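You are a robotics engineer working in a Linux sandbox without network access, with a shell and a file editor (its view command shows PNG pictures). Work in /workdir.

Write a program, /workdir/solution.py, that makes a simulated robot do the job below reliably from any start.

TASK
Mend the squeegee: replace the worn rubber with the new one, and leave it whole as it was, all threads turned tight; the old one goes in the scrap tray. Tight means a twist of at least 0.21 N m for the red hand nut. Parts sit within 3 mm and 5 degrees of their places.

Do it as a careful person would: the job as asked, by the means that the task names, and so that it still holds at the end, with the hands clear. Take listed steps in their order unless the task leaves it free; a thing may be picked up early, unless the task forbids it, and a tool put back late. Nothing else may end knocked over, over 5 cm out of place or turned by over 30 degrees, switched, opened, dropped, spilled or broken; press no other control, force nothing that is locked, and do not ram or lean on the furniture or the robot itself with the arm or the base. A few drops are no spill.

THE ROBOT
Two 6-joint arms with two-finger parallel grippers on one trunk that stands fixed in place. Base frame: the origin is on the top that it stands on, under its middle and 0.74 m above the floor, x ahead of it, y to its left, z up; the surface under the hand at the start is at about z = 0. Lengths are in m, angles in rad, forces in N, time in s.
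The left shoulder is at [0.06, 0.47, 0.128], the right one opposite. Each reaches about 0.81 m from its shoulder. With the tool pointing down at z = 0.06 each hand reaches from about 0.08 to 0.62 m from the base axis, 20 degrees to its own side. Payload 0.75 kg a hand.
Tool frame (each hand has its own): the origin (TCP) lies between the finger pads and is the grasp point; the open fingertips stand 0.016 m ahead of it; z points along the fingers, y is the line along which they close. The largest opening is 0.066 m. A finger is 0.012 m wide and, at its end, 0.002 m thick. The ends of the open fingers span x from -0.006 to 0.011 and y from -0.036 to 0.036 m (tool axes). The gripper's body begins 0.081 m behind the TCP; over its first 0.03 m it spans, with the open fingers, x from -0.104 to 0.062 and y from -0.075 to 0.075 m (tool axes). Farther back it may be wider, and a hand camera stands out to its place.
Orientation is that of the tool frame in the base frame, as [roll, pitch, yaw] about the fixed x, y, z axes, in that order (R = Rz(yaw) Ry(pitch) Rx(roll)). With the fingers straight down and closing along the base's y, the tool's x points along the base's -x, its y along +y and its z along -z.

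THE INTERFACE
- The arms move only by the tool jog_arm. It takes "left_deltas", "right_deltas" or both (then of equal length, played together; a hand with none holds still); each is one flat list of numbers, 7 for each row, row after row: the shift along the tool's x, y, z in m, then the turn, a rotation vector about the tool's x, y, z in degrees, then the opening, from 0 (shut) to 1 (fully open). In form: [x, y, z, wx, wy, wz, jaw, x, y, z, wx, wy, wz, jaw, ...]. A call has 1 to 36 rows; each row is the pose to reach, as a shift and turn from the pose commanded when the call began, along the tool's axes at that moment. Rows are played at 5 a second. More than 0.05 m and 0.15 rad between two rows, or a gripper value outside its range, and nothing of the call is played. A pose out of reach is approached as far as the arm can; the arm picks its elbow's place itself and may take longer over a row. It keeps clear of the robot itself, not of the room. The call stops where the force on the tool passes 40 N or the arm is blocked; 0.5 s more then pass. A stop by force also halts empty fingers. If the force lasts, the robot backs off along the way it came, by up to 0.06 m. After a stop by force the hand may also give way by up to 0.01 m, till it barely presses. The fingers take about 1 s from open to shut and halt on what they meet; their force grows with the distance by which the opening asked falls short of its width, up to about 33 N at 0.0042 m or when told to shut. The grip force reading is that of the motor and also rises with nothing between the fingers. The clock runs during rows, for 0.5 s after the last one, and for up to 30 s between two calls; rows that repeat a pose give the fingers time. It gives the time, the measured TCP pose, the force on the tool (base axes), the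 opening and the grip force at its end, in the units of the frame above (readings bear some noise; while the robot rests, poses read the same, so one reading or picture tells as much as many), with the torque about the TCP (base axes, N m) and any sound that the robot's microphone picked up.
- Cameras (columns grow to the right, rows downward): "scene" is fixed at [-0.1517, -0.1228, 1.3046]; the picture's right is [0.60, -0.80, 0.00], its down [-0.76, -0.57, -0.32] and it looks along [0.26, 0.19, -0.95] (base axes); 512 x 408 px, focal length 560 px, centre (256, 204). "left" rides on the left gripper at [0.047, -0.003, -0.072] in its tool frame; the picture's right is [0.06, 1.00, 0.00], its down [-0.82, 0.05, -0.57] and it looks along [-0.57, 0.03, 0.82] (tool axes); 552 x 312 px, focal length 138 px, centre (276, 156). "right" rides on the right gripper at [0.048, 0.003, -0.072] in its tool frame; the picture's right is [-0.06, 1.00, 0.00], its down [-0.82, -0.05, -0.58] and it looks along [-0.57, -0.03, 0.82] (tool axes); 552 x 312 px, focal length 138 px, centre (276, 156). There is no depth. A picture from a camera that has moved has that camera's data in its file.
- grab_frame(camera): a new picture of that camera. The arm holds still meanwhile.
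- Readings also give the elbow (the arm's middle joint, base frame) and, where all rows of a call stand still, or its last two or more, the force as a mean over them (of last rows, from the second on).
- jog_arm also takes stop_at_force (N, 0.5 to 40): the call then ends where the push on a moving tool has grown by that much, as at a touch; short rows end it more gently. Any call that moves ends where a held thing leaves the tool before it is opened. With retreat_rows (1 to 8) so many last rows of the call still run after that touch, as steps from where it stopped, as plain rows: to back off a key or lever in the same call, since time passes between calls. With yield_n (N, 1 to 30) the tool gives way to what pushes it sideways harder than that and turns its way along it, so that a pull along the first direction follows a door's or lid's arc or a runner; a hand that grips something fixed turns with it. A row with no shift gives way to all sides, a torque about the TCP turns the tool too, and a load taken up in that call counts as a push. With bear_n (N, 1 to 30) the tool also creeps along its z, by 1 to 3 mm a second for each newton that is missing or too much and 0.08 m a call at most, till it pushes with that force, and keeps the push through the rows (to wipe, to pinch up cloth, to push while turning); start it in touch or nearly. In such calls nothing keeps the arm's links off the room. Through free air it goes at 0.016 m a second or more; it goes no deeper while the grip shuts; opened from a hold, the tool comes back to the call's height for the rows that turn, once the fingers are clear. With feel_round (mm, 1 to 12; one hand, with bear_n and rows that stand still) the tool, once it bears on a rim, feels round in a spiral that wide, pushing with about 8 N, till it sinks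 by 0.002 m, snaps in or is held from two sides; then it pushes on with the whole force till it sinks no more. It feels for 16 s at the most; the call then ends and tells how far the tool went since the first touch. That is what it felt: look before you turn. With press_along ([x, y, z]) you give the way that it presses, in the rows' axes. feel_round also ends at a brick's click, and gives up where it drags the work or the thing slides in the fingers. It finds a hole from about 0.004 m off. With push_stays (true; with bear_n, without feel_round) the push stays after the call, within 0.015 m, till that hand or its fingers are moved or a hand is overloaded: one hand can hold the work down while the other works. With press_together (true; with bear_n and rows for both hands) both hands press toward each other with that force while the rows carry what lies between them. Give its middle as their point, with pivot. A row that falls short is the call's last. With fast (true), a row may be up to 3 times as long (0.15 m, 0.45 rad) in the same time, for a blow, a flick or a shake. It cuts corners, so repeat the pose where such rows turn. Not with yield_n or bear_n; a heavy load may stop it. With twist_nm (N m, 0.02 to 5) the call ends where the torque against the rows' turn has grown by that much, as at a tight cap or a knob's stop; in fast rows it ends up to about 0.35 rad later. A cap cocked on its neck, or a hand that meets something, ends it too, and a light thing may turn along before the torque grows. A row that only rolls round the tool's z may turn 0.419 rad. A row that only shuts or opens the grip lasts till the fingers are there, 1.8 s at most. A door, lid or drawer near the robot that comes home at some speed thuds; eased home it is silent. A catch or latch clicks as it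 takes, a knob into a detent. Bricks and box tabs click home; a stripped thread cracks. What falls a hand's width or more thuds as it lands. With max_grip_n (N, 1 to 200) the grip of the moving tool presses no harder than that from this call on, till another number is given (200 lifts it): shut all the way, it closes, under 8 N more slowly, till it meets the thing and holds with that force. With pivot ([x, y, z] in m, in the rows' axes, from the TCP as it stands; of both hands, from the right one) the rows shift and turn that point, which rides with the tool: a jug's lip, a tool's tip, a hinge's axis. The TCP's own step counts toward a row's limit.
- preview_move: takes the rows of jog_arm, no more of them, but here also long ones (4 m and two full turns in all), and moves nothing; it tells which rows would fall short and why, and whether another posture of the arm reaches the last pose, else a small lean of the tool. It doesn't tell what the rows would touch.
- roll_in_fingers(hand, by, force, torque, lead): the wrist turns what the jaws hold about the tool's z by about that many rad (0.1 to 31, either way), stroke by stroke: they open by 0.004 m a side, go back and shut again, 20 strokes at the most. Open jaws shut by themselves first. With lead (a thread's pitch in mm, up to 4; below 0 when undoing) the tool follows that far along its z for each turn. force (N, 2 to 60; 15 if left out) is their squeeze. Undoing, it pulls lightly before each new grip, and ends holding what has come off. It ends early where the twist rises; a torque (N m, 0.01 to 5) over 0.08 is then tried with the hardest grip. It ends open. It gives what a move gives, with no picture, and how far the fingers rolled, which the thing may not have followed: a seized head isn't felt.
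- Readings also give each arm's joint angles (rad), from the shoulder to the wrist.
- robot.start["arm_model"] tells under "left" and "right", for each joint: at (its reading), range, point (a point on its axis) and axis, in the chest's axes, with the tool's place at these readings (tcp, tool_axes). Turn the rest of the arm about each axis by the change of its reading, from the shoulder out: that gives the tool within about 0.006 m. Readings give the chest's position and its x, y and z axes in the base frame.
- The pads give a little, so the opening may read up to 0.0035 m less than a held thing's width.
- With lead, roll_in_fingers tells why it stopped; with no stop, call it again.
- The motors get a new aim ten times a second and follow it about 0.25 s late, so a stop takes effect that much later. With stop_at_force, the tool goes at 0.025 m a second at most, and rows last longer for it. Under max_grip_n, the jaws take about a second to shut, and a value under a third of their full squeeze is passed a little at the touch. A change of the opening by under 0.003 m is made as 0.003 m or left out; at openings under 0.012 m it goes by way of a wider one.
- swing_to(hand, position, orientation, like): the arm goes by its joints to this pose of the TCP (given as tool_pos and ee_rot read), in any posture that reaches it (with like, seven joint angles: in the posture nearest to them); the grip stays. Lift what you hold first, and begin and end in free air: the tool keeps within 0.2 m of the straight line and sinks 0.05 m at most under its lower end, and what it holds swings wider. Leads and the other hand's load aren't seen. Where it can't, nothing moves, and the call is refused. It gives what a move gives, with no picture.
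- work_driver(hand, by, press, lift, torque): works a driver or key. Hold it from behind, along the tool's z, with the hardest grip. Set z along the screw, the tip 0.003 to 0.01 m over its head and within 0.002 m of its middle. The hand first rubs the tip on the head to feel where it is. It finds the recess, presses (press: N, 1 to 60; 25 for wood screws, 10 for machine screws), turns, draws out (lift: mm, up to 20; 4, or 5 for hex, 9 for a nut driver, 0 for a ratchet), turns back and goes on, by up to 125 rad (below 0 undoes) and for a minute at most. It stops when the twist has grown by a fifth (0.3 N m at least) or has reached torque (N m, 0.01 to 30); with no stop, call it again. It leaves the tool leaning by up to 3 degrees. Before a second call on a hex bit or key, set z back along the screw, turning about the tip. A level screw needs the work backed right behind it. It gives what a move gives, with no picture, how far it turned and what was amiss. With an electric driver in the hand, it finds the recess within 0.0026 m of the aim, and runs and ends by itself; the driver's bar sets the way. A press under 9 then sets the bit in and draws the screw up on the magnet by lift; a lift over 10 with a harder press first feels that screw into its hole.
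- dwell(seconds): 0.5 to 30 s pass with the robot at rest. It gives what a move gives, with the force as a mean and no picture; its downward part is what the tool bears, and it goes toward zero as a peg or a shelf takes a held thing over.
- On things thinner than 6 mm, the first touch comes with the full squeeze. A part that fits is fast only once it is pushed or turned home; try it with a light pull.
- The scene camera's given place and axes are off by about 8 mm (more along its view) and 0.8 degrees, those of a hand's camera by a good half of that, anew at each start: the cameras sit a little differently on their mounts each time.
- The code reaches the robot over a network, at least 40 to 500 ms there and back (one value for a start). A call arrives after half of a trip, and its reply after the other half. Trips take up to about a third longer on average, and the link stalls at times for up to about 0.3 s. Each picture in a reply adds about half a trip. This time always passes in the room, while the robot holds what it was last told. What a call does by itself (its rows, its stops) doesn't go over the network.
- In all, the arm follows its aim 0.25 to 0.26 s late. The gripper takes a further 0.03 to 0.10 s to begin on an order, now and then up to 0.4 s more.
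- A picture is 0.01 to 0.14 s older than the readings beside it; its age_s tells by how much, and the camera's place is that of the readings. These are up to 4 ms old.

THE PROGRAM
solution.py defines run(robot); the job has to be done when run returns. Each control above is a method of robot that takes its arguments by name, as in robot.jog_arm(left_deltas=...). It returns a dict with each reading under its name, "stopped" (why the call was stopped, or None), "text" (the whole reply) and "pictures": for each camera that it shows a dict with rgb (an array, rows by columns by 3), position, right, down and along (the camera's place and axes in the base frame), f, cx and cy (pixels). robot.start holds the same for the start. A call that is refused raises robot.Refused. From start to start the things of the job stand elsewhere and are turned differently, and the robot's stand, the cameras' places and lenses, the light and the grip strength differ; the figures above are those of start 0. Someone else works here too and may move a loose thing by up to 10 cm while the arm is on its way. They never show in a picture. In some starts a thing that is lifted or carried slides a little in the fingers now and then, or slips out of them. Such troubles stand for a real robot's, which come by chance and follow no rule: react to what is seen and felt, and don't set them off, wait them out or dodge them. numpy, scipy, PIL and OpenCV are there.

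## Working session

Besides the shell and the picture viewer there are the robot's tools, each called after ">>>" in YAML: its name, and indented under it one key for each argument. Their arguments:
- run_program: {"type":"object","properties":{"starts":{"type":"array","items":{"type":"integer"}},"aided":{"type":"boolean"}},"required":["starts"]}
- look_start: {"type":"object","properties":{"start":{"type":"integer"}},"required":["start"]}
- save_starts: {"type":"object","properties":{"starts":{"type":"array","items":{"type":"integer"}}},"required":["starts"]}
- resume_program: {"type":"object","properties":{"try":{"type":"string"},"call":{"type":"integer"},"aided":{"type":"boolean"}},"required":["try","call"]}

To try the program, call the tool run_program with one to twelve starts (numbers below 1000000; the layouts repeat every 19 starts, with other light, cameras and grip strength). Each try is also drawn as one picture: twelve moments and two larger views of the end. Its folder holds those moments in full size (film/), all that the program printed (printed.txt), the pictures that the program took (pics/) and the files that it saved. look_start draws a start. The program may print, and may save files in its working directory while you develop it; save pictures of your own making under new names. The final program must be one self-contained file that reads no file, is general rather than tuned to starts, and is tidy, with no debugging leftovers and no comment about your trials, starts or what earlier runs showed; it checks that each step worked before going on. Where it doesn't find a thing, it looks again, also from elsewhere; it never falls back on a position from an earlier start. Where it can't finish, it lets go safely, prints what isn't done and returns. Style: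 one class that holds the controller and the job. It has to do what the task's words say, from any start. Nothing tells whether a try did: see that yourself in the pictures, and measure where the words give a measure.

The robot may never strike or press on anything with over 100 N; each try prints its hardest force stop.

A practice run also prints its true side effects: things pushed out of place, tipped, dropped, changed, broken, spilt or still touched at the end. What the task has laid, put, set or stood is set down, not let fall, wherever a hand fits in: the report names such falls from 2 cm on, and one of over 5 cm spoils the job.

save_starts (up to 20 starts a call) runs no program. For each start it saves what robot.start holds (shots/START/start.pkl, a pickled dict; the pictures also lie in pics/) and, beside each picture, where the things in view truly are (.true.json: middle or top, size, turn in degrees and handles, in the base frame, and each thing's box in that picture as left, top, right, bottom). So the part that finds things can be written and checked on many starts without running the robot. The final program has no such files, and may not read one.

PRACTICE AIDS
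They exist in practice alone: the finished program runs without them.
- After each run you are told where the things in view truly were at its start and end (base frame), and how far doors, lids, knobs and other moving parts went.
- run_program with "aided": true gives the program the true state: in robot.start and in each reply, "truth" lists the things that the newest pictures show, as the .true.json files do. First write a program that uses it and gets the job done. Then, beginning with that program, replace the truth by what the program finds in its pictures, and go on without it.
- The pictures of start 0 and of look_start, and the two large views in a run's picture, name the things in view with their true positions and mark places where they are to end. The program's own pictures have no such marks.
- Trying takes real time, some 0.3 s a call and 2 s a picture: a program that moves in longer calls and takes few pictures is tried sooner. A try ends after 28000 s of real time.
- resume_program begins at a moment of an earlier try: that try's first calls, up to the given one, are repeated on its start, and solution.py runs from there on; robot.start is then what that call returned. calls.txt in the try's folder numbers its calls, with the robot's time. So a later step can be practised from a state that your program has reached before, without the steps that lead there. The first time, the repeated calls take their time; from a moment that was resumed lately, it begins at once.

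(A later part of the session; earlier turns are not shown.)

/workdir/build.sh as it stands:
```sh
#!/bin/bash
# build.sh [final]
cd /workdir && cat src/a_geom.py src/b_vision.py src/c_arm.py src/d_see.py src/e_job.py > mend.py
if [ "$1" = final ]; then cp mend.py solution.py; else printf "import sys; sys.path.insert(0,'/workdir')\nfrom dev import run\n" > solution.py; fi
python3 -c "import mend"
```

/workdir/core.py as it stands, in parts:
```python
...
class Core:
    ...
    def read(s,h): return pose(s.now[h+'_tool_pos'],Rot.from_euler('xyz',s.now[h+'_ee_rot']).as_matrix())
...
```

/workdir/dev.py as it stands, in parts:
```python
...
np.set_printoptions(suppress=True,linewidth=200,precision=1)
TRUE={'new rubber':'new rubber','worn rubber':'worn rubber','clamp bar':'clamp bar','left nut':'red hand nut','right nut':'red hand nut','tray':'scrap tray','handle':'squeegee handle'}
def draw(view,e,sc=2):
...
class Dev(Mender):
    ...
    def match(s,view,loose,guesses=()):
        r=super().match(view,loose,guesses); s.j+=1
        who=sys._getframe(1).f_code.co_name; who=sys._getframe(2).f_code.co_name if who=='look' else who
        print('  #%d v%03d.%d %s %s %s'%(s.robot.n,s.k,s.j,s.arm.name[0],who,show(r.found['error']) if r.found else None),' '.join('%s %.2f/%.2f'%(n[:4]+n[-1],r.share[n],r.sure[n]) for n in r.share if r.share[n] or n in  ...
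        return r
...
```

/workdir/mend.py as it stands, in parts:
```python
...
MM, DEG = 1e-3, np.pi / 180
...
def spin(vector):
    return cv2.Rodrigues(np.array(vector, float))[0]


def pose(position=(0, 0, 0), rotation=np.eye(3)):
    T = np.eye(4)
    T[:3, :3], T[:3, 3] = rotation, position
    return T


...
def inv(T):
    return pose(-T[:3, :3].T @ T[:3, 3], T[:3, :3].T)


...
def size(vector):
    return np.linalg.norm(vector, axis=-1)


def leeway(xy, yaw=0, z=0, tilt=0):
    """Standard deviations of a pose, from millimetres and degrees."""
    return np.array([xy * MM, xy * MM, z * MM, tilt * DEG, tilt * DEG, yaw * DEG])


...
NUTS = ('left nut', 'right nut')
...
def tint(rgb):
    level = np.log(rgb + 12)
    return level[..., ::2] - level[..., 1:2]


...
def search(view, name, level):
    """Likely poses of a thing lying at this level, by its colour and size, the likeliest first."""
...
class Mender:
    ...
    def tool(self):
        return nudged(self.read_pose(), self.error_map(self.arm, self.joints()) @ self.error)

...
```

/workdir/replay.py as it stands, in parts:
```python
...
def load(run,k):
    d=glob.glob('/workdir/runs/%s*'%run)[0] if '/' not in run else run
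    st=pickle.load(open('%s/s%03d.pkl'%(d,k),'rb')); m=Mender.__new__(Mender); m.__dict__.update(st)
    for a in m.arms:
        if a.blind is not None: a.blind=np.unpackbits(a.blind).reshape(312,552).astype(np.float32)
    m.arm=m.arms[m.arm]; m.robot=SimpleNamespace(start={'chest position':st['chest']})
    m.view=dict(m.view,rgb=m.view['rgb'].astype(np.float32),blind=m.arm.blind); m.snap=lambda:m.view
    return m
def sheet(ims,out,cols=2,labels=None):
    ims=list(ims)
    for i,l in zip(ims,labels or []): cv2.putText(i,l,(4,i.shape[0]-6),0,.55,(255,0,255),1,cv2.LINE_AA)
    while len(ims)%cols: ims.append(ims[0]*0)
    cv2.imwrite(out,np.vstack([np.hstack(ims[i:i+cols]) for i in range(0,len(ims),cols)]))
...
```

View /workdir/tmp/v.png

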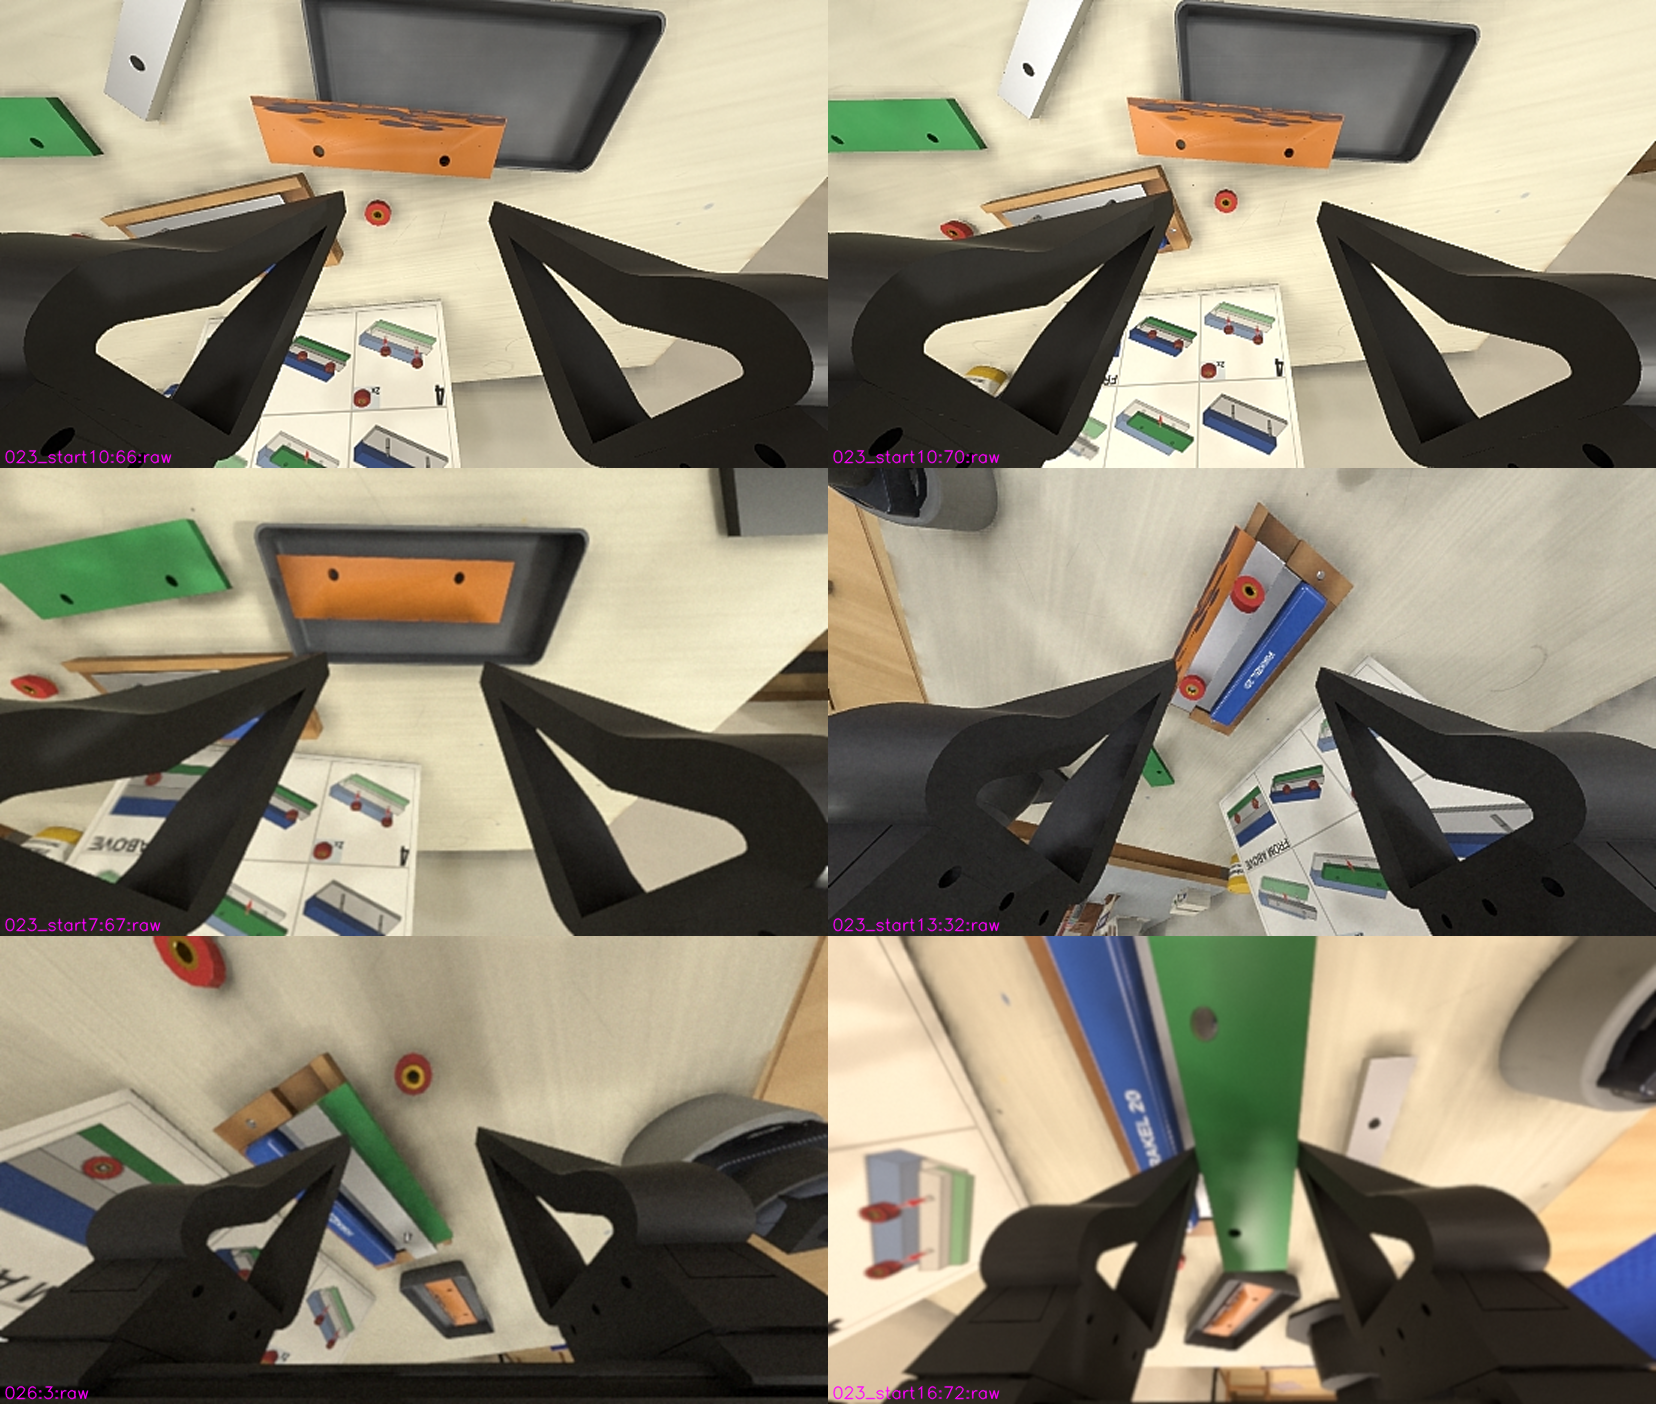

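View /workdir/runs/023_start10/film.png

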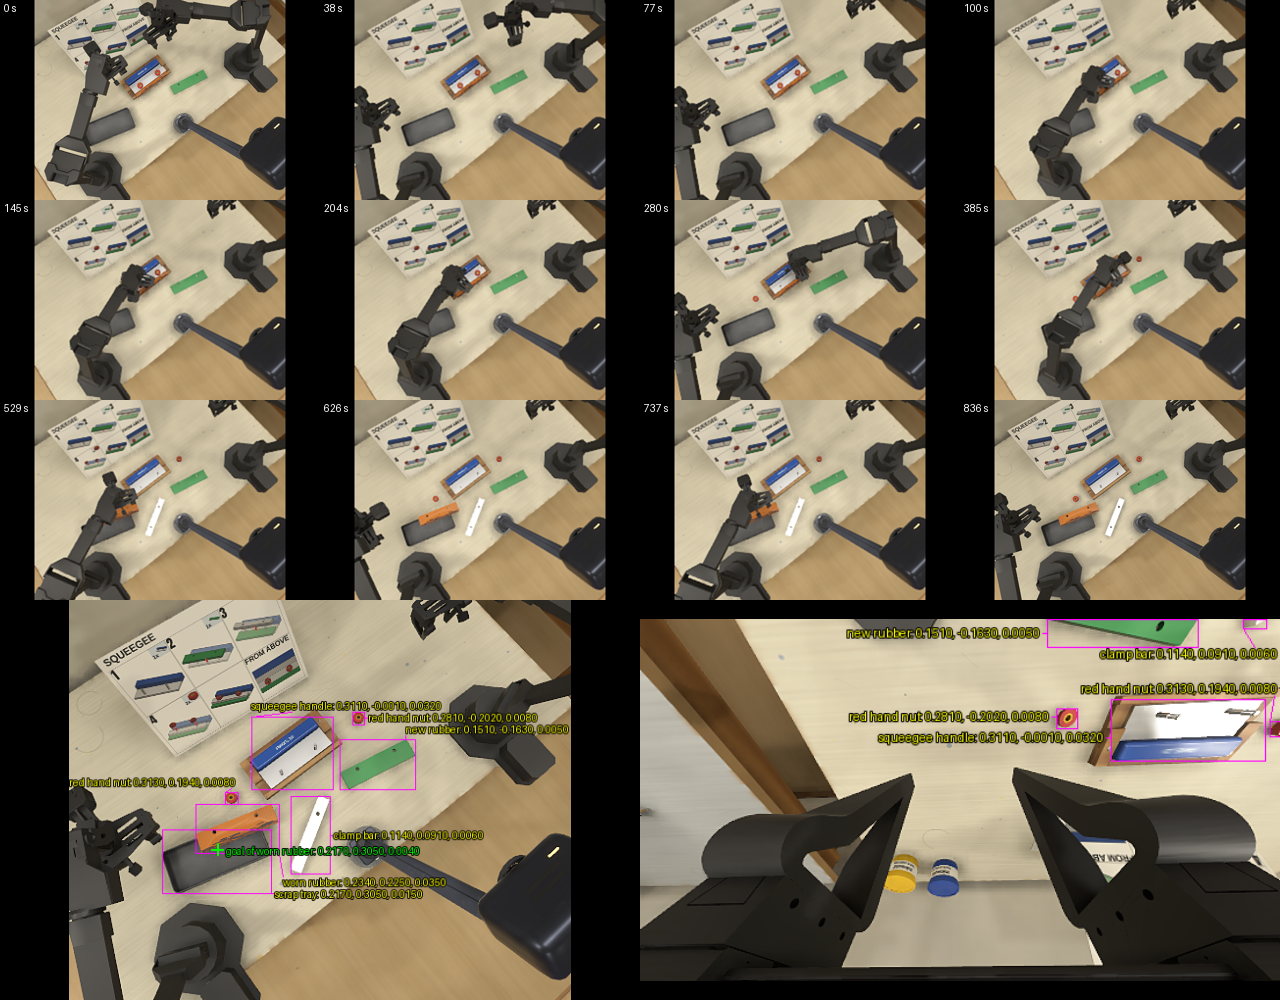

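```bash
cd /workdir && cp -r src tmp/src_v1 && ./build.sh && cat > tmp/t1.py <<'E'
from replay import *
import time
for k in range(1,17):
    m=load('026',k)
    tr=[t for t in m.truth if t['name']=='red hand nut']
    if k==3: print(tr)
    t=[t for t in tr if t['tilt']>90 or t['centre'][2]<.02]
    if not t: continue
    t=max(t,key=lambda t:t['tilt']); name=[n for n in NUTS if n not in m.at] or ['left nut']; name=name[0]
    if m.held: continue
    m.at.pop(name,None)
    c=[g for g in search(m.view,name,0) if size(g[:2,3]-t['centre'][:2])<.03]
    if not c: print(k,'no'); continue
    out=[]
    t0=time.time()
    for a in (0,180):
        T=c[0]@pose((0,0,.008),spin((0,a*DEG,0)))@pose((0,0,-.008))
        r=m.match(m.view,{name:leeway(3)},{name:T}); out.append('%d: %.2f/%.2f n%d'%(a,r.share[name],r.sure[name],(r.found['who']==list(r.places).index(name)).sum()))
    print(k,t['tilt'],(inv(m.tool())@c[0])[:3,3]*1000,out,time.time()-t0)
E
PYTHONPATH=. python3 tmp/t1.py; grep -rh "out of reach" runs/*/printed.txt runs/*/calls.txt runs/*/*.txt | head -5 | cut -c1-400
```

```text
TROUBLE scrap worn rubber: a pose is out of reach
right hand out of reach, approached as far as the arm can: row 1 (row 1: the arm would meet the robot's body; short by 0.006 m and 0.0 rad)
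TROUBLE scrap worn rubber: a pose is out of reach
TROUBLE scrap worn rubber: a pose is out of reach
right hand out of reach, approached as far as the arm can: row 1 (row 1: the arm would meet the robot's body; short by 0.006 m and 0.0 rad)Traceback (most recent call last):
  File "/workdir/tmp/t1.py", line 1, in <module>
    from replay import *
  File "/workdir/replay.py", line 2, in <module>
    from dev import *
  File "/workdir/dev.py", line 2, in <module>
    import mend
  File "/workdir/mend.py", line 9, in <module>
    import cv2
ModuleNotFoundError: No module named 'cv2'
```

```bash
cd /workdir && echo $PYTHONPATH; PYTHONPATH=.:$PYTHONPATH python3 tmp/t1.py; grep -rh -B6 -A12 "approached as far" runs/027*/*.txt | head -60 | cut -c1-400
```

```text
1 no
2 no
[{'name': 'red hand nut', 'centre': [0.202, -0.181, 0.008], 'size': [0.03, 0.03, 0.016], 'yaw': 168.0, 'tilt': 180, 'foot_top_z': [0.0, 0.016]}, {'name': 'red hand nut', 'centre': [0.286, -0.301, 0.008], 'size': [0.03, 0.03, 0.016], 'yaw': -118.0, 'tilt': 0, 'foot_top_z': [0.0, 0.016]}]
3 no
4 no
5 no
6 no
7 no
8 no
9 no
10 no
11 no
12 no
13 no
14 no
15 no
```

```bash
cd /workdir && cat runs/026_start14/solution.py | head -50; cat > tmp/t1.py <<'E'
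from replay import *
for k in range(1,17):
    m=load('026',k)
    print(k,m.held,list(m.at),m.tool()[:3,3]*1000,[g[:2,3]*1000 for g in search(m.view,'left nut',0)],[(t['centre'],t['tilt']) for t in m.truth if t['name']=='red hand nut'])
E
python3 tmp/t1.py
```

```text
import sys; sys.path.insert(0,'/workdir')
from dev import *
def run(robot):
    m=resumed(robot,'023_start14',94); m.k=0
    name='left nut'; rng=np.random.default_rng(1)
    m.held=None; m.at.pop(name); m.at.pop('right nut')
    def true(c):
        m.snap(); tr=[t for t in m.robot.truth if t['name']=='red hand nut' and 'centre' in t and size(np.array(t['centre'][:2])-(.286,-.301))>.01]
        return min(tr,key=lambda t:size(np.array(t['centre'][:2])-c[:2])) if tr else None
    for k in range(14):
        a=np.array([.17,-.13+rng.uniform(-.03,.03),CRUISE]); yaw=heading(m.facing(a,0))+rng.uniform(-.8,.8)
        m.travel(downward(*a,yaw))
        d=inv(m.tool())[:3,:3]@spin((0,0,rng.uniform(-.5,.5)))@np.array([0,-.027,0]); w=rng.uniform(-4,4)
        rows=[[*(d*i),0,0,w*i,0 if i<2 else .55] for i in (1,2,3,4,4,4)]
        m.now=m.robot.jog_arm(right_deltas=[float(v) for r in rows for v in r]); m.arm.jaw=.55; m.arm.lead*=0
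        m.jaws(OPEN); c=m.tool()[:3,3]
        m.lookout(c,.2); t=true(c)
        if t is None: print('LOST'); break
        c=np.array(t['centre'])+(-.003,.003,0)
        for h in (.16,.1): m.lookout(c,h); t=true(c)
        print('DROP',k,m.k,t['centre'],t['yaw'],t['tilt'])
        c=np.array(t['centre'])+(-.003,.003,0)
        g=m.facing(c,.016); m.travel(g); m.snap(); m.settle(lifted(g,.025),.002); m.snap(); m.sink(g,stride=.005); m.jaws(0,max_grip_n=200); print(' width',m.reading('width')); m.rise()
        if m.reading('width')<.005: print('missed')
1 None ['cradle', 'handle', 'worn rubber', 'tray', 'new rubber', 'clamp bar'] [ 137.3 -211.6  196.9] [array([ 279., -297.])] [([0.202, -0.181, 0.008], 180), ([0.286, -0.301, 0.008], 0)]
2 None ['cradle', 'handle', 'worn rubber', 'tray', 'new rubber', 'clamp bar'] [ 208.4 -159.3  159.8] [array([ 282., -297.])] [([0.202, -0.181, 0.008], 180), ([0.286, -0.301, 0.008], 0)]
3 None ['cradle', 'handle', 'worn rubber', 'tray', 'new rubber', 'clamp bar'] [ 206.9 -160.2  100.6] [array([ 282., -297.])] [([0.202, -0.181, 0.008], 180), ([0.286, -0.301, 0.008], 0)]
4 None ['cradle', 'handle', 'worn rubber', 'tray', 'new rubber', 'clamp bar'] [ 199.4 -178.    89.9] [array([ 282., -297.])] [([0.202, -0.181, 0.008], 180), ([0.286, -0.301, 0.008], 0)]
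5 None ['cradle', 'handle', 'worn rubber', 'tray', 'new rubber', 'clamp bar'] [ 199.7 -178.7   41.8] [array([ 279., -297.])] [([0.202, -0.181, 0.008], 180), ([0.286, -0.301, 0.008], 0)]
6 None ['cradle', 'handle', 'worn rubber', 'tray', 'new rubber', 'clamp bar'] [ 208.1 -224.7  198.7] [array([ 282., -300.])] [([0.176, -0.162, 0.008], 180), ([0.286, -0.301, 0.008], 0)]
7 None ['cradle', 'handle', 'worn rubber', 'tray', 'new rubber', 'clamp bar'] [ 179.5 -140.4  160.9] [array([ 282., -294.])] [([0.176, -0.162, 0.008], 180), ([0.286, -0.301, 0.008], 0)]
8 None ['cradle', 'handle', 'worn rubber', 'tray', 'new rubber', 'clamp bar'] [ 181.1 -138.1  100.7] [] [([0.176, -0.162, 0.008], 180), ([0.286, -0.301, 0.008], 0)]
9 None ['cradle', 'handle', 'worn rubber', 'tray', 'new rubber', 'clamp bar'] [ 174.8 -157.4   89.1] [array([ 282., -294.]), array([ 519., -255.])] [([0.176, -0.162, 0.008], 180), ([0.286, -0.301, 0.008], 0)]
10 None ['cradle', 'handle', 'worn rubber', 'tray', 'new rubber', 'clamp bar'] [ 172.7 -158.5   41.2] [] [([0.176, -0.162, 0.008], 180), ([0.286, -0.301, 0.008], 0)]
11 None ['cradle', 'handle', 'worn rubber', 'tray', 'new rubber', 'clamp bar'] [ 201.2 -211.1  198.3] [array([ 282., -297.])] [([0.17, -0.148, 0.008], 180), ([0.286, -0.301, 0.008], 0)]
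12 None ['cradle', 'handle', 'worn rubber', 'tray', 'new rubber', 'clamp bar'] [ 171.9 -124.6  156.9] [] [([0.17, -0.148, 0.008], 180), ([0.286, -0.301, 0.008], 0)]
13 None ['cradle', 'handle', 'worn rubber', 'tray', 'new rubber', 'clamp bar'] [ 173.3 -127.3  102.3] [] [([0.17, -0.148, 0.008], 180), ([0.286, -0.301, 0.008], 0)]
14 None ['cradle', 'handle', 'worn rubber', 'tray', 'new rubber', 'clamp bar'] [ 167.5 -142.5   88.5] [] [([0.17, -0.148, 0.008], 180), ([0.286, -0.301, 0.008], 0)]
15 None ['cradle', 'handle', 'worn rubber', 'tray', 'new rubber', 'clamp bar'] [ 167.3 -144.7   41.7] [] [([0.17, -0.148, 0.008], 180), ([0.286, -0.301, 0.008], 0)]
16 None ['cradle', 'handle', 'worn rubber', 'tray', 'new rubber', 'clamp bar'] [ 154.1 -221.   199.7] [array([ 282., -300.])] []
```

```bash
cd /workdir && cat > tmp/t1.py <<'E'
from replay import *
ims=[]
for run,k in [('026',1),('026',3),('026',12),('023_start13',32),('023_start10',66),('023_start16',20)]:
    m=load(run,k); rgb=m.view['rgb']; light=rgb.mean(2); seen=m.view['blind']<.5
    table=np.median(rgb[seen&(light>=np.median(light[seen]))],axis=0)
    t=tint(rgb)-tint(table)
    like=np.exp(-(size(t-(1,.1))/.5)**2/2)
    red=t[(t[...,0]>.5)&(t[...,1]>-.2)&seen]; print(run,k,np.percentile(red,(10,50,90),axis=0).round(2).T.tolist())
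    ims+= [rgb[:,:,::-1].astype(np.uint8),np.dstack([like,like**2,like**2])[...,::-1].__mul__(255).astype(np.uint8)]
sheet([i.copy() for i in ims],'tmp/v.png',2)
E
python3 tmp/t1.py
```

```text
026 1 [[0.53, 0.76, 0.9], [-0.12, -0.02, 0.04]]
026 3 [[0.6, 0.78, 0.97], [-0.08, 0.0, 0.05]]
026 12 [[0.52, 0.61, 0.72], [-0.12, -0.02, 0.05]]
023_start13 32 [[0.65, 0.87, 0.95], [-0.07, 0.03, 0.08]]
023_start10 66 [[0.55, 0.72, 0.93], [-0.13, -0.01, 0.06]]
023_start16 20 [[0.63, 0.81, 0.93], [-0.07, 0.01, 0.04]]
```

View /workdir/tmp/v.png

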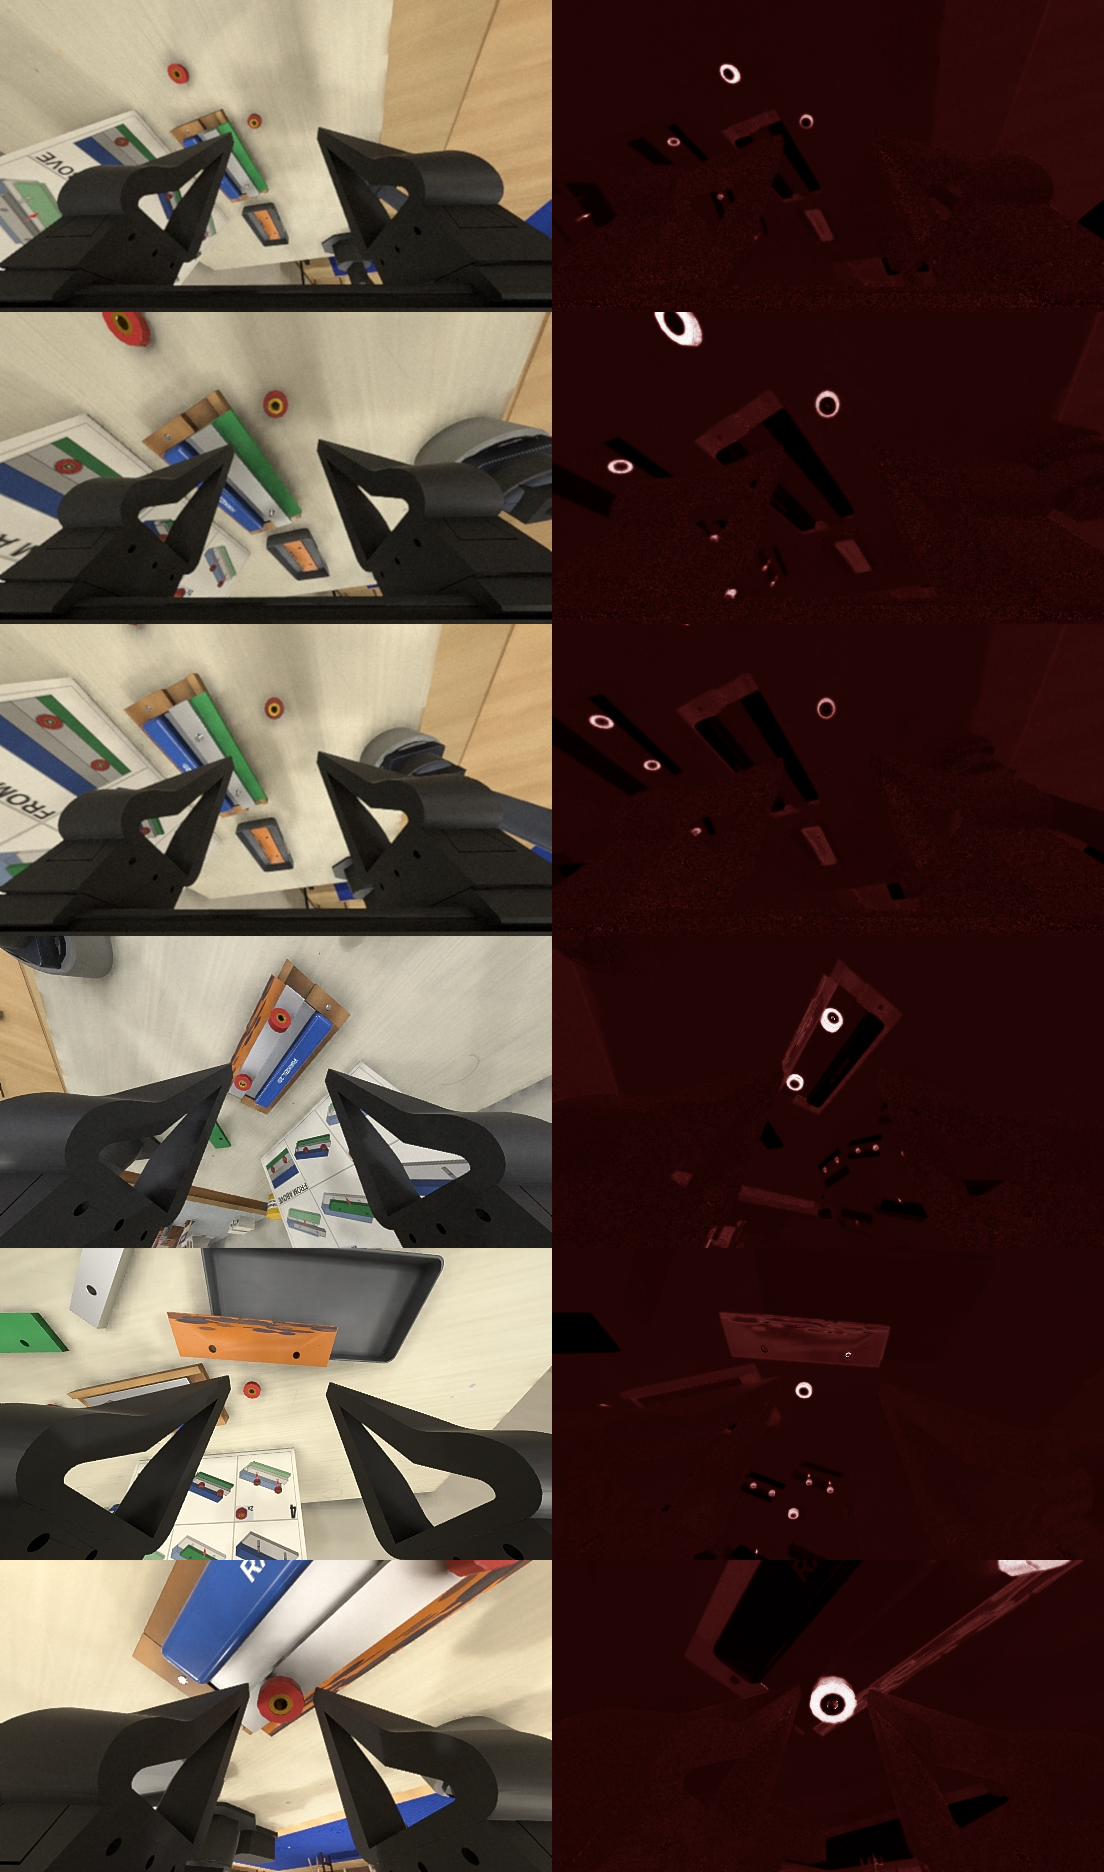

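```bash
cd /workdir && for d in runs/023_start* runs/021_start*; do python3 - $d <<'E'
import sys,re
t=open(sys.argv[1]+'/dev.txt').read()
for part in t.split('STEP')[1:]:
    if part.startswith(' take_off') and 'nut' in part[:22]:
        print(sys.argv[1][-11:],part[10:20],[float(x) for x in re.findall(r'height (-?[\d.]+)',part)][1:])
E
done; grep -n -A22 "STEP put_on left nut" runs/023_start14/dev.txt | cut -c1-170 | head -80
```

```text
023_start10 left nut
  [0.1, 1.1, 1.2, 2.3, 2.3, 3.4, 3.2, 4.4, 4.5, 5.6, 5.6, 6.7, 6.8, 8.3]
023_start10 right nut
 [-0.7, 0.3, 0.2, 1.1, 1.5, 2.8, 2.6, 3.6, 3.7, 4.8, 4.9, 5.9, 6.1, 6.8]
023_start11 left nut
  [-0.2, 0.7, 1.0, 2.1, 2.1, 3.0, 3.2, 4.0, 4.3, 5.2, 5.5, 6.3, 6.4, 7.4]
023_start11 right nut
 [-0.2, 1.3, 0.5, 1.4, 1.9, 2.8, 3.1, 3.8, 4.0, 5.6, 5.4, 6.3, 6.3, 6.8]
023_start12 left nut
  [0.1, 1.0, 1.2, 2.2, 2.3, 3.2, 3.3, 4.2, 4.6, 5.6, 5.7, 6.6, 6.7, 9.5]
023_start12 right nut
 [0.0, 1.1, 1.2, 2.3, 2.4, 3.5, 3.7, 4.8, 4.8, 6.0, 5.9, 6.9, 6.9, 7.6]
023_start13 left nut
  [0.0]
023_start13 left nut
  [1.2, 2.0, 2.3, 3.1, 3.3, 4.2, 4.4, 5.1, 5.5, 6.3, 6.6, 7.6]
023_start13 left nut
  []
023_start13 left nut
  []
023_start13 right nut
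 [0.2, 1.0, 1.1, 2.1, 2.1, 3.5, 3.6, 4.6, 4.6, 6.1, 5.7, 6.9, 6.9, 7.5]
023_start14 left nut
  [-0.2, 0.7, 0.8, 2.0, 1.9, 2.9, 2.9, 4.0, 4.1, 5.1, 5.2, 6.1, 6.4, 8.0]
023_start14 right nut
 [0.0, 1.2, 0.9, 2.0, 2.0, 3.1, 3.2, 4.3, 4.3, 5.3, 5.3, 6.5, 6.6, 7.5]
023_start15 left nut
  [-0.0, 0.7, 1.1, 1.7, 2.1, 2.9, 3.2, 4.0, 4.1, 4.9, 5.2, 6.1, 6.5, 7.2]
023_start15 right nut
 [-0.1, 0.7, 0.9, 1.7, 2.1, 3.2, 3.1, 4.4, 4.2, 5.4, 5.4, 6.3, 6.6, 7.8]
023_start16 left nut
  [-0.1, 0.7, 1.0, 2.0, 2.3, 3.2, 3.3, 4.3, 4.3, 5.3, 5.5, 6.5, 6.6, 8.3]
023_start16 right nut
 [-0.6, 0.4, 0.5, 1.5, 1.3, 2.3, 2.4, 4.0, 3.4, 4.9, 4.4, 5.5, 5.4, 6.8]
023_start17 left nut
  [-0.1, 0.7, 1.0, 1.7, 2.0, 2.8, 3.1, 3.9, 3.9, 4.8, 5.0, 5.9, 6.2, 6.3]
023_start17 right nut
 [0.1, 1.3, 1.3, 2.3, 2.3, 3.5, 3.5, 4.5, 4.6, 5.7, 5.6, 6.7, 6.7, 7.5]
023_start18 left nut
  [-0.0, 1.0, 1.3, 2.0, 2.4, 3.0, 3.3, 4.2, 4.4, 5.2, 5.4, 6.3, 6.6, 7.2]
023_start18 right nut
 [-0.5, 0.7, 0.7, 1.9, 1.8, 3.5, 3.1, 4.5, 4.1, 5.4, 5.2, 6.7, 6.4, 7.3]
/023_start7 left nut
  [-0.3, 0.9, 1.3, 2.0, 2.0, 3.1, 3.2, 4.6, 4.6, 5.9, 5.6, 6.8, 6.8, 7.9]
/023_start7 right nut
 [0.1, 1.5, 1.4, 2.4, 2.5, 3.4, 3.6, 4.5, 4.6, 5.7, 5.9, 6.5, 7.0, 8.0]
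/023_start8 left nut
  [0.4, 1.3, 1.5, 2.3, 2.7, 3.6, 3.7, 4.5, 4.7, 5.6, 6.0, 6.8, 7.0, 7.7]
/023_start8 right nut
 [0.4, 1.3, 1.4, 2.2, 2.5, 3.2, 3.7, 4.4, 4.8, 5.6, 5.8, 6.7, 6.8, 8.0]
/023_start9 left nut
  [-0.0, 0.9, 1.0, 2.0, 2.1, 3.1, 3.1, 4.3, 4.2, 5.3, 5.5, 6.6, 6.7, 8.3]
/023_start9 right nut
 [0.2, 0.8, 1.1, 2.2, 2.5, 3.9, 3.9, 4.3, 4.8, 5.6, 6.0, 6.8, 7.3, 8.4]
/021_start1 left nut
  [-0.3, 0.6, 0.8, 1.5, 1.9, 2.7, 2.8, 4.0, 4.3, 5.2, 5.4, 6.3, 6.5, 7.1]
/021_start1 right nut
 [-0.2, 1.1, 0.9, 2.1, 2.1, 3.1, 3.3, 4.2, 4.5, 5.4, 5.8, 6.7, 6.8, 7.9]
/021_start2 left nut
  [-0.0, 1.0, 1.3, 2.1, 2.3, 3.1, 3.2, 4.2, 4.5, 5.4, 5.5, 6.5, 6.7, 7.4]
/021_start2 right nut
 [-0.1, 0.6, 0.8, 2.0, 2.3, 3.1, 3.2, 4.2, 4.4, 5.3, 5.6, 6.9, 6.7, 7.8]
/021_start3 left nut
  [-0.1, 0.9, 1.1, 2.1, 2.3, 3.1, 3.4, 4.2, 4.6, 5.2, 5.5, 6.4, 6.8, 7.2]
/021_start3 right nut
 [0.1, 1.1, 1.1, 2.0, 2.3, 3.3, 3.4, 4.4, 4.7, 5.5, 5.9, 6.8, 6.9, 7.8]
/021_start4 left nut
  [-0.2, 0.7, 0.8, 1.7, 2.0, 2.9, 3.1, 3.9, 4.1, 5.0, 5.2, 6.2, 6.4, 7.0]
/021_start4 right nut
 [0.1, 1.0, 1.2, 2.6, 2.3, 3.4, 3.4, 4.5, 4.7, 5.6, 5.8, 6.8, 6.8, 8.5]
/021_start5 left nut
  [0.1, 0.5, 1.0, 2.0, 2.4, 3.3, 3.5, 4.0, 4.5, 5.4, 5.7, 7.0, 6.8, 7.7]
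/021_start5 right nut
 [-0.1, 0.9, 1.1, 2.3, 2.2, 3.5, 3.4, 4.2, 4.6, 5.6, 5.8, 6.6, 6.9, 7.7]
/021_start6 left nut
  [-0.0, 0.8, 0.9, 1.9, 1.9, 3.0, 3.3, 4.2, 4.2, 5.3, 5.7, 6.4, 6.8, 7.3]
/021_start6 right nut
 [-0.1, 0.7, 0.9, 1.8, 2.3, 3.0, 3.3, 4.1, 4.4, 5.0, 5.4, 6.2, 6.6, 7.3]
178:#432 t=701 STEP put_on left nut
179-  #435 v089.1 r identify [ 0.  -0.1  0.4] [ 0.1 -0.1  0. ] crade 0.90/0.83 hande 0.81/0.64 trayy 0.56/0.55 clamr 0.70/0.18 leftt 0.90/0.89
180-  AT left nut [  80.6 -138.     8. ] -180.0 ('true', [0.084, -0.144, 0.008], -111.0, 0)
181-  plan left nut ('right', np.float64(-135.0), np.float64(-0.0))
182-  #438 v090.1 r still_there [-0.7 -0.2 -0.2] [-0.   0.   0.1] crade 0.93/0.85 hande 0.72/0.67 right 0.89/0.85 trayy 0.45/0.41 new r 0.83/0.25 clamr 0.88/0.50 leftt 0.
183-  #442 v091.1 r still_there [-0.1 -0.2 -0. ] [-0.1  0.1 -0. ] crade 0.93/0.80 hande 0.73/0.71 right 0.89/0.87 trayy 0.30/0.10 new r 0.81/0.57 clamr 0.83/0.60 leftt 0.
184-  #446 sink left -0.3 [-0.1 -3.2 -0.3] [-0.1 -0.1  0.1] [0.4, 2.5, 3.3]
185-  #447 v092.1 r pick [ 0.   0.1 -0.4] [-0.   0.1  0. ] crade 0.93/0.82 hande 0.57/0.44 right 0.91/0.90 trayy 0.43/0.00 new r 0.85/0.60 clamr 0.68/0.20 leftt 0.90/0.86
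186-  #453 v093.1 r pick [ 0.1 -0.2  0.1] [ 0. -0.  0.] crade 0.89/0.73 hande 0.60/0.56 right 0.89/0.88 trayy 0.16/0.13 new r 0.65/0.00 clamr 0.55/0.40 leftt 0.89/0.88
187-  #456 v094.1 r check_grasp [0.4 1.1 0.1] [ 0.  -0.1 -0.1] crade 0.96/0.95 hande 0.94/0.90 new r 0.85/0.20 clamr 0.84/0.57 leftt 0.91/0.91
188-  #460 v095.1 r check_grasp [-0.1  0.3  0.1] [0. 0. 0.] crade 0.96/0.95 hande 0.95/0.89 trayy 0.25/0.25 new r 0.84/0.20 clamr 0.85/0.57 leftt 0.87/0.83
189-  #476 sink left 0.5 [0.1 1.2 0.5] [-0.1  0.1  0.1] [2.8, 8.9, 3.0]
190-  #480 v096.1 r see_nut [-0.1  0.   0.4] [-0.1 -0.1 -0. ] crade 0.95/0.95 hande 0.81/0.75 trayy 0.05/0.00 new r 0.72/0.12 clamr 0.89/0.87 leftt 0.92/0.89
191-    height 7.5 -0.09
192-  #487 sink left -0.2 [-0.1  0.2 -0.2] [ 0.  -0.2  0. ] [3.4, 4.9, 13.3]
193-  #491 v097.1 r see_nut [ 0.7  0.1 -1. ] [-0.1 -0.   0.1] crade 0.93/0.90 hande 0.75/0.68 trayy 0.27/0.11 new r 0.71/0.00 clamr 0.53/0.51 leftt 0.12/0.05
194-  #491 t=783 FAIL ['put_on', 'screw', 'clasp', 'see_nut', 'see_nut']
195-TROUBLE put on left nut: the left nut is not on its stud
196:#492 t=785 STEP put_on left nut
197-  #496 v098.1 r identify [0.2 0.5 0.4] [ 0.2 -0.   0. ] crade 0.95/0.92 hande 0.61/0.58 trayy 0.33/0.07 new r 0.86/0.14 clamr 0.93/0.78 leftt 0.88/0.87
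198-  AT left nut [278.  -43.2  56.5] 179.0 ('true', [0.28, -0.046, 0.055], -96.0, 0)
199-  plan left nut ('right', np.float64(-135.0), np.float64(-0.0))
200-  #499 v099.1 r still_there [-0.1  0.3  0.2] [ 0.1 -0.   0.1] crade 0.96/0.96 hande 0.96/0.89 trayy 0.05/0.05 new r 0.92/0.25 clamr 0.86/0.75 leftt 0.93/0.91
201-  #505 v100.1 r still_there [0.3 0.1 0.2] [ 0. -0.  0.] crade 0.96/0.95 hande 0.96/0.88 trayy 0.09/0.00 new r 0.88/0.25 clamr 0.84/0.60 leftt 0.94/0.93
202-  #510 sink left -0.2 [ 0.4  0.2 -0.2] [ 0.  -0.   0.1] [1.8, 0.9, 3.2]
203-  #511 v101.1 r pick [ 0.1  0.2 -0. ] [ 0. -0.  0.] crade 0.96/0.95 hande 0.93/0.90 trayy 0.17/0.14 new r 0.92/0.50 clamr 0.85/0.64 leftt 0.93/0.92
204-  #513 v102.1 r pick [0.  0.2 0. ] [-0. -0.  0.] crade 0.96/0.95 hande 0.91/0.83 trayy 0.38/0.33 new r 0.89/0.38 clamr 0.87/0.38 leftt 0.91/0.91
205-  #515 v103.1 r take [ 0.1  0.1 -0.2] [ 0.   0.  -0.1] crade 0.87/0.81 hande 0.90/0.80 trayy 0.23/0.22 new r 0.94/0.75 clamr 0.78/0.62 leftt 0.91/0.91
206-  #519 v104.1 r check_grasp [-0.7  0.4 -0. ] [-0. -0. -0.] crade 0.44/0.36 hande 0.14/0.11 trayy 0.17/0.12 new r 0.18/0.00 clamr 0.53/0.40 leftt 0.91/0.91
207-  #522 v105.1 r check_grasp [-0.3  0.3 -0.2] [-0.1 -0.1  0.1] crade 0.50/0.25 hande 0.23/0.16 trayy 0.23/0.20 new r 0.89/0.29 clamr 0.42/0.29 leftt 0.91/0.91
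208-  #534 sink left -1.4 [-0.4  1.  -1.4] [ 0.3  0.  -0. ] [-1.9, 5.1, 8.8]
209-  #538 v106.1 r see_nut [0.3 0.3 0.3] [-0.1  0.  -0.1] crade 0.96/0.96 hande 0.93/0.92 trayy 0.27/0.21 new r 0.65/0.00 clamr 0.78/0.00 leftt 0.93/0.93
210-    height 7.2 -0.21
211-  #548 sink left -0.2 [ 0.   0.1 -0.2] [-0.1 -0.1  0.1] [2.6, 3.0, 9.2]
212-  #552 v107.1 r see_nut [-0.2 -0.2  0.1] [-0.1  0.  -0.1] crade 0.97/0.96 hande 0.94/0.94 new r 0.56/0.00 clamr 0.88/0.00 leftt 0.94/0.93
213-    height 6.2 -0.14
214-  #562 sink left -0.1 [-0.1  0.  -0.1] [ 0.2 -0.  -0.2] [1.0, 2.4, 7.7]
215-  #566 v108.1 r see_nut [0.2 0.5 0.1] [ 0. -0. -0.] crade 0.96/0.96 hande 0.96/0.94 new r 0.62/0.00 clamr 0.90/0.00 leftt 0.91/0.87
216-    height 5.2 -0.1
217-  #577 v109.1 r see_nut [ 0.1 -0.5 -0.3] [0. 0. 0.] crade 0.96/0.95 hande 0.79/0.72 new r 0.88/0.62 clamr 0.93/0.87 leftt 0.92/0.90
218-    height 3.9 -0.09
```

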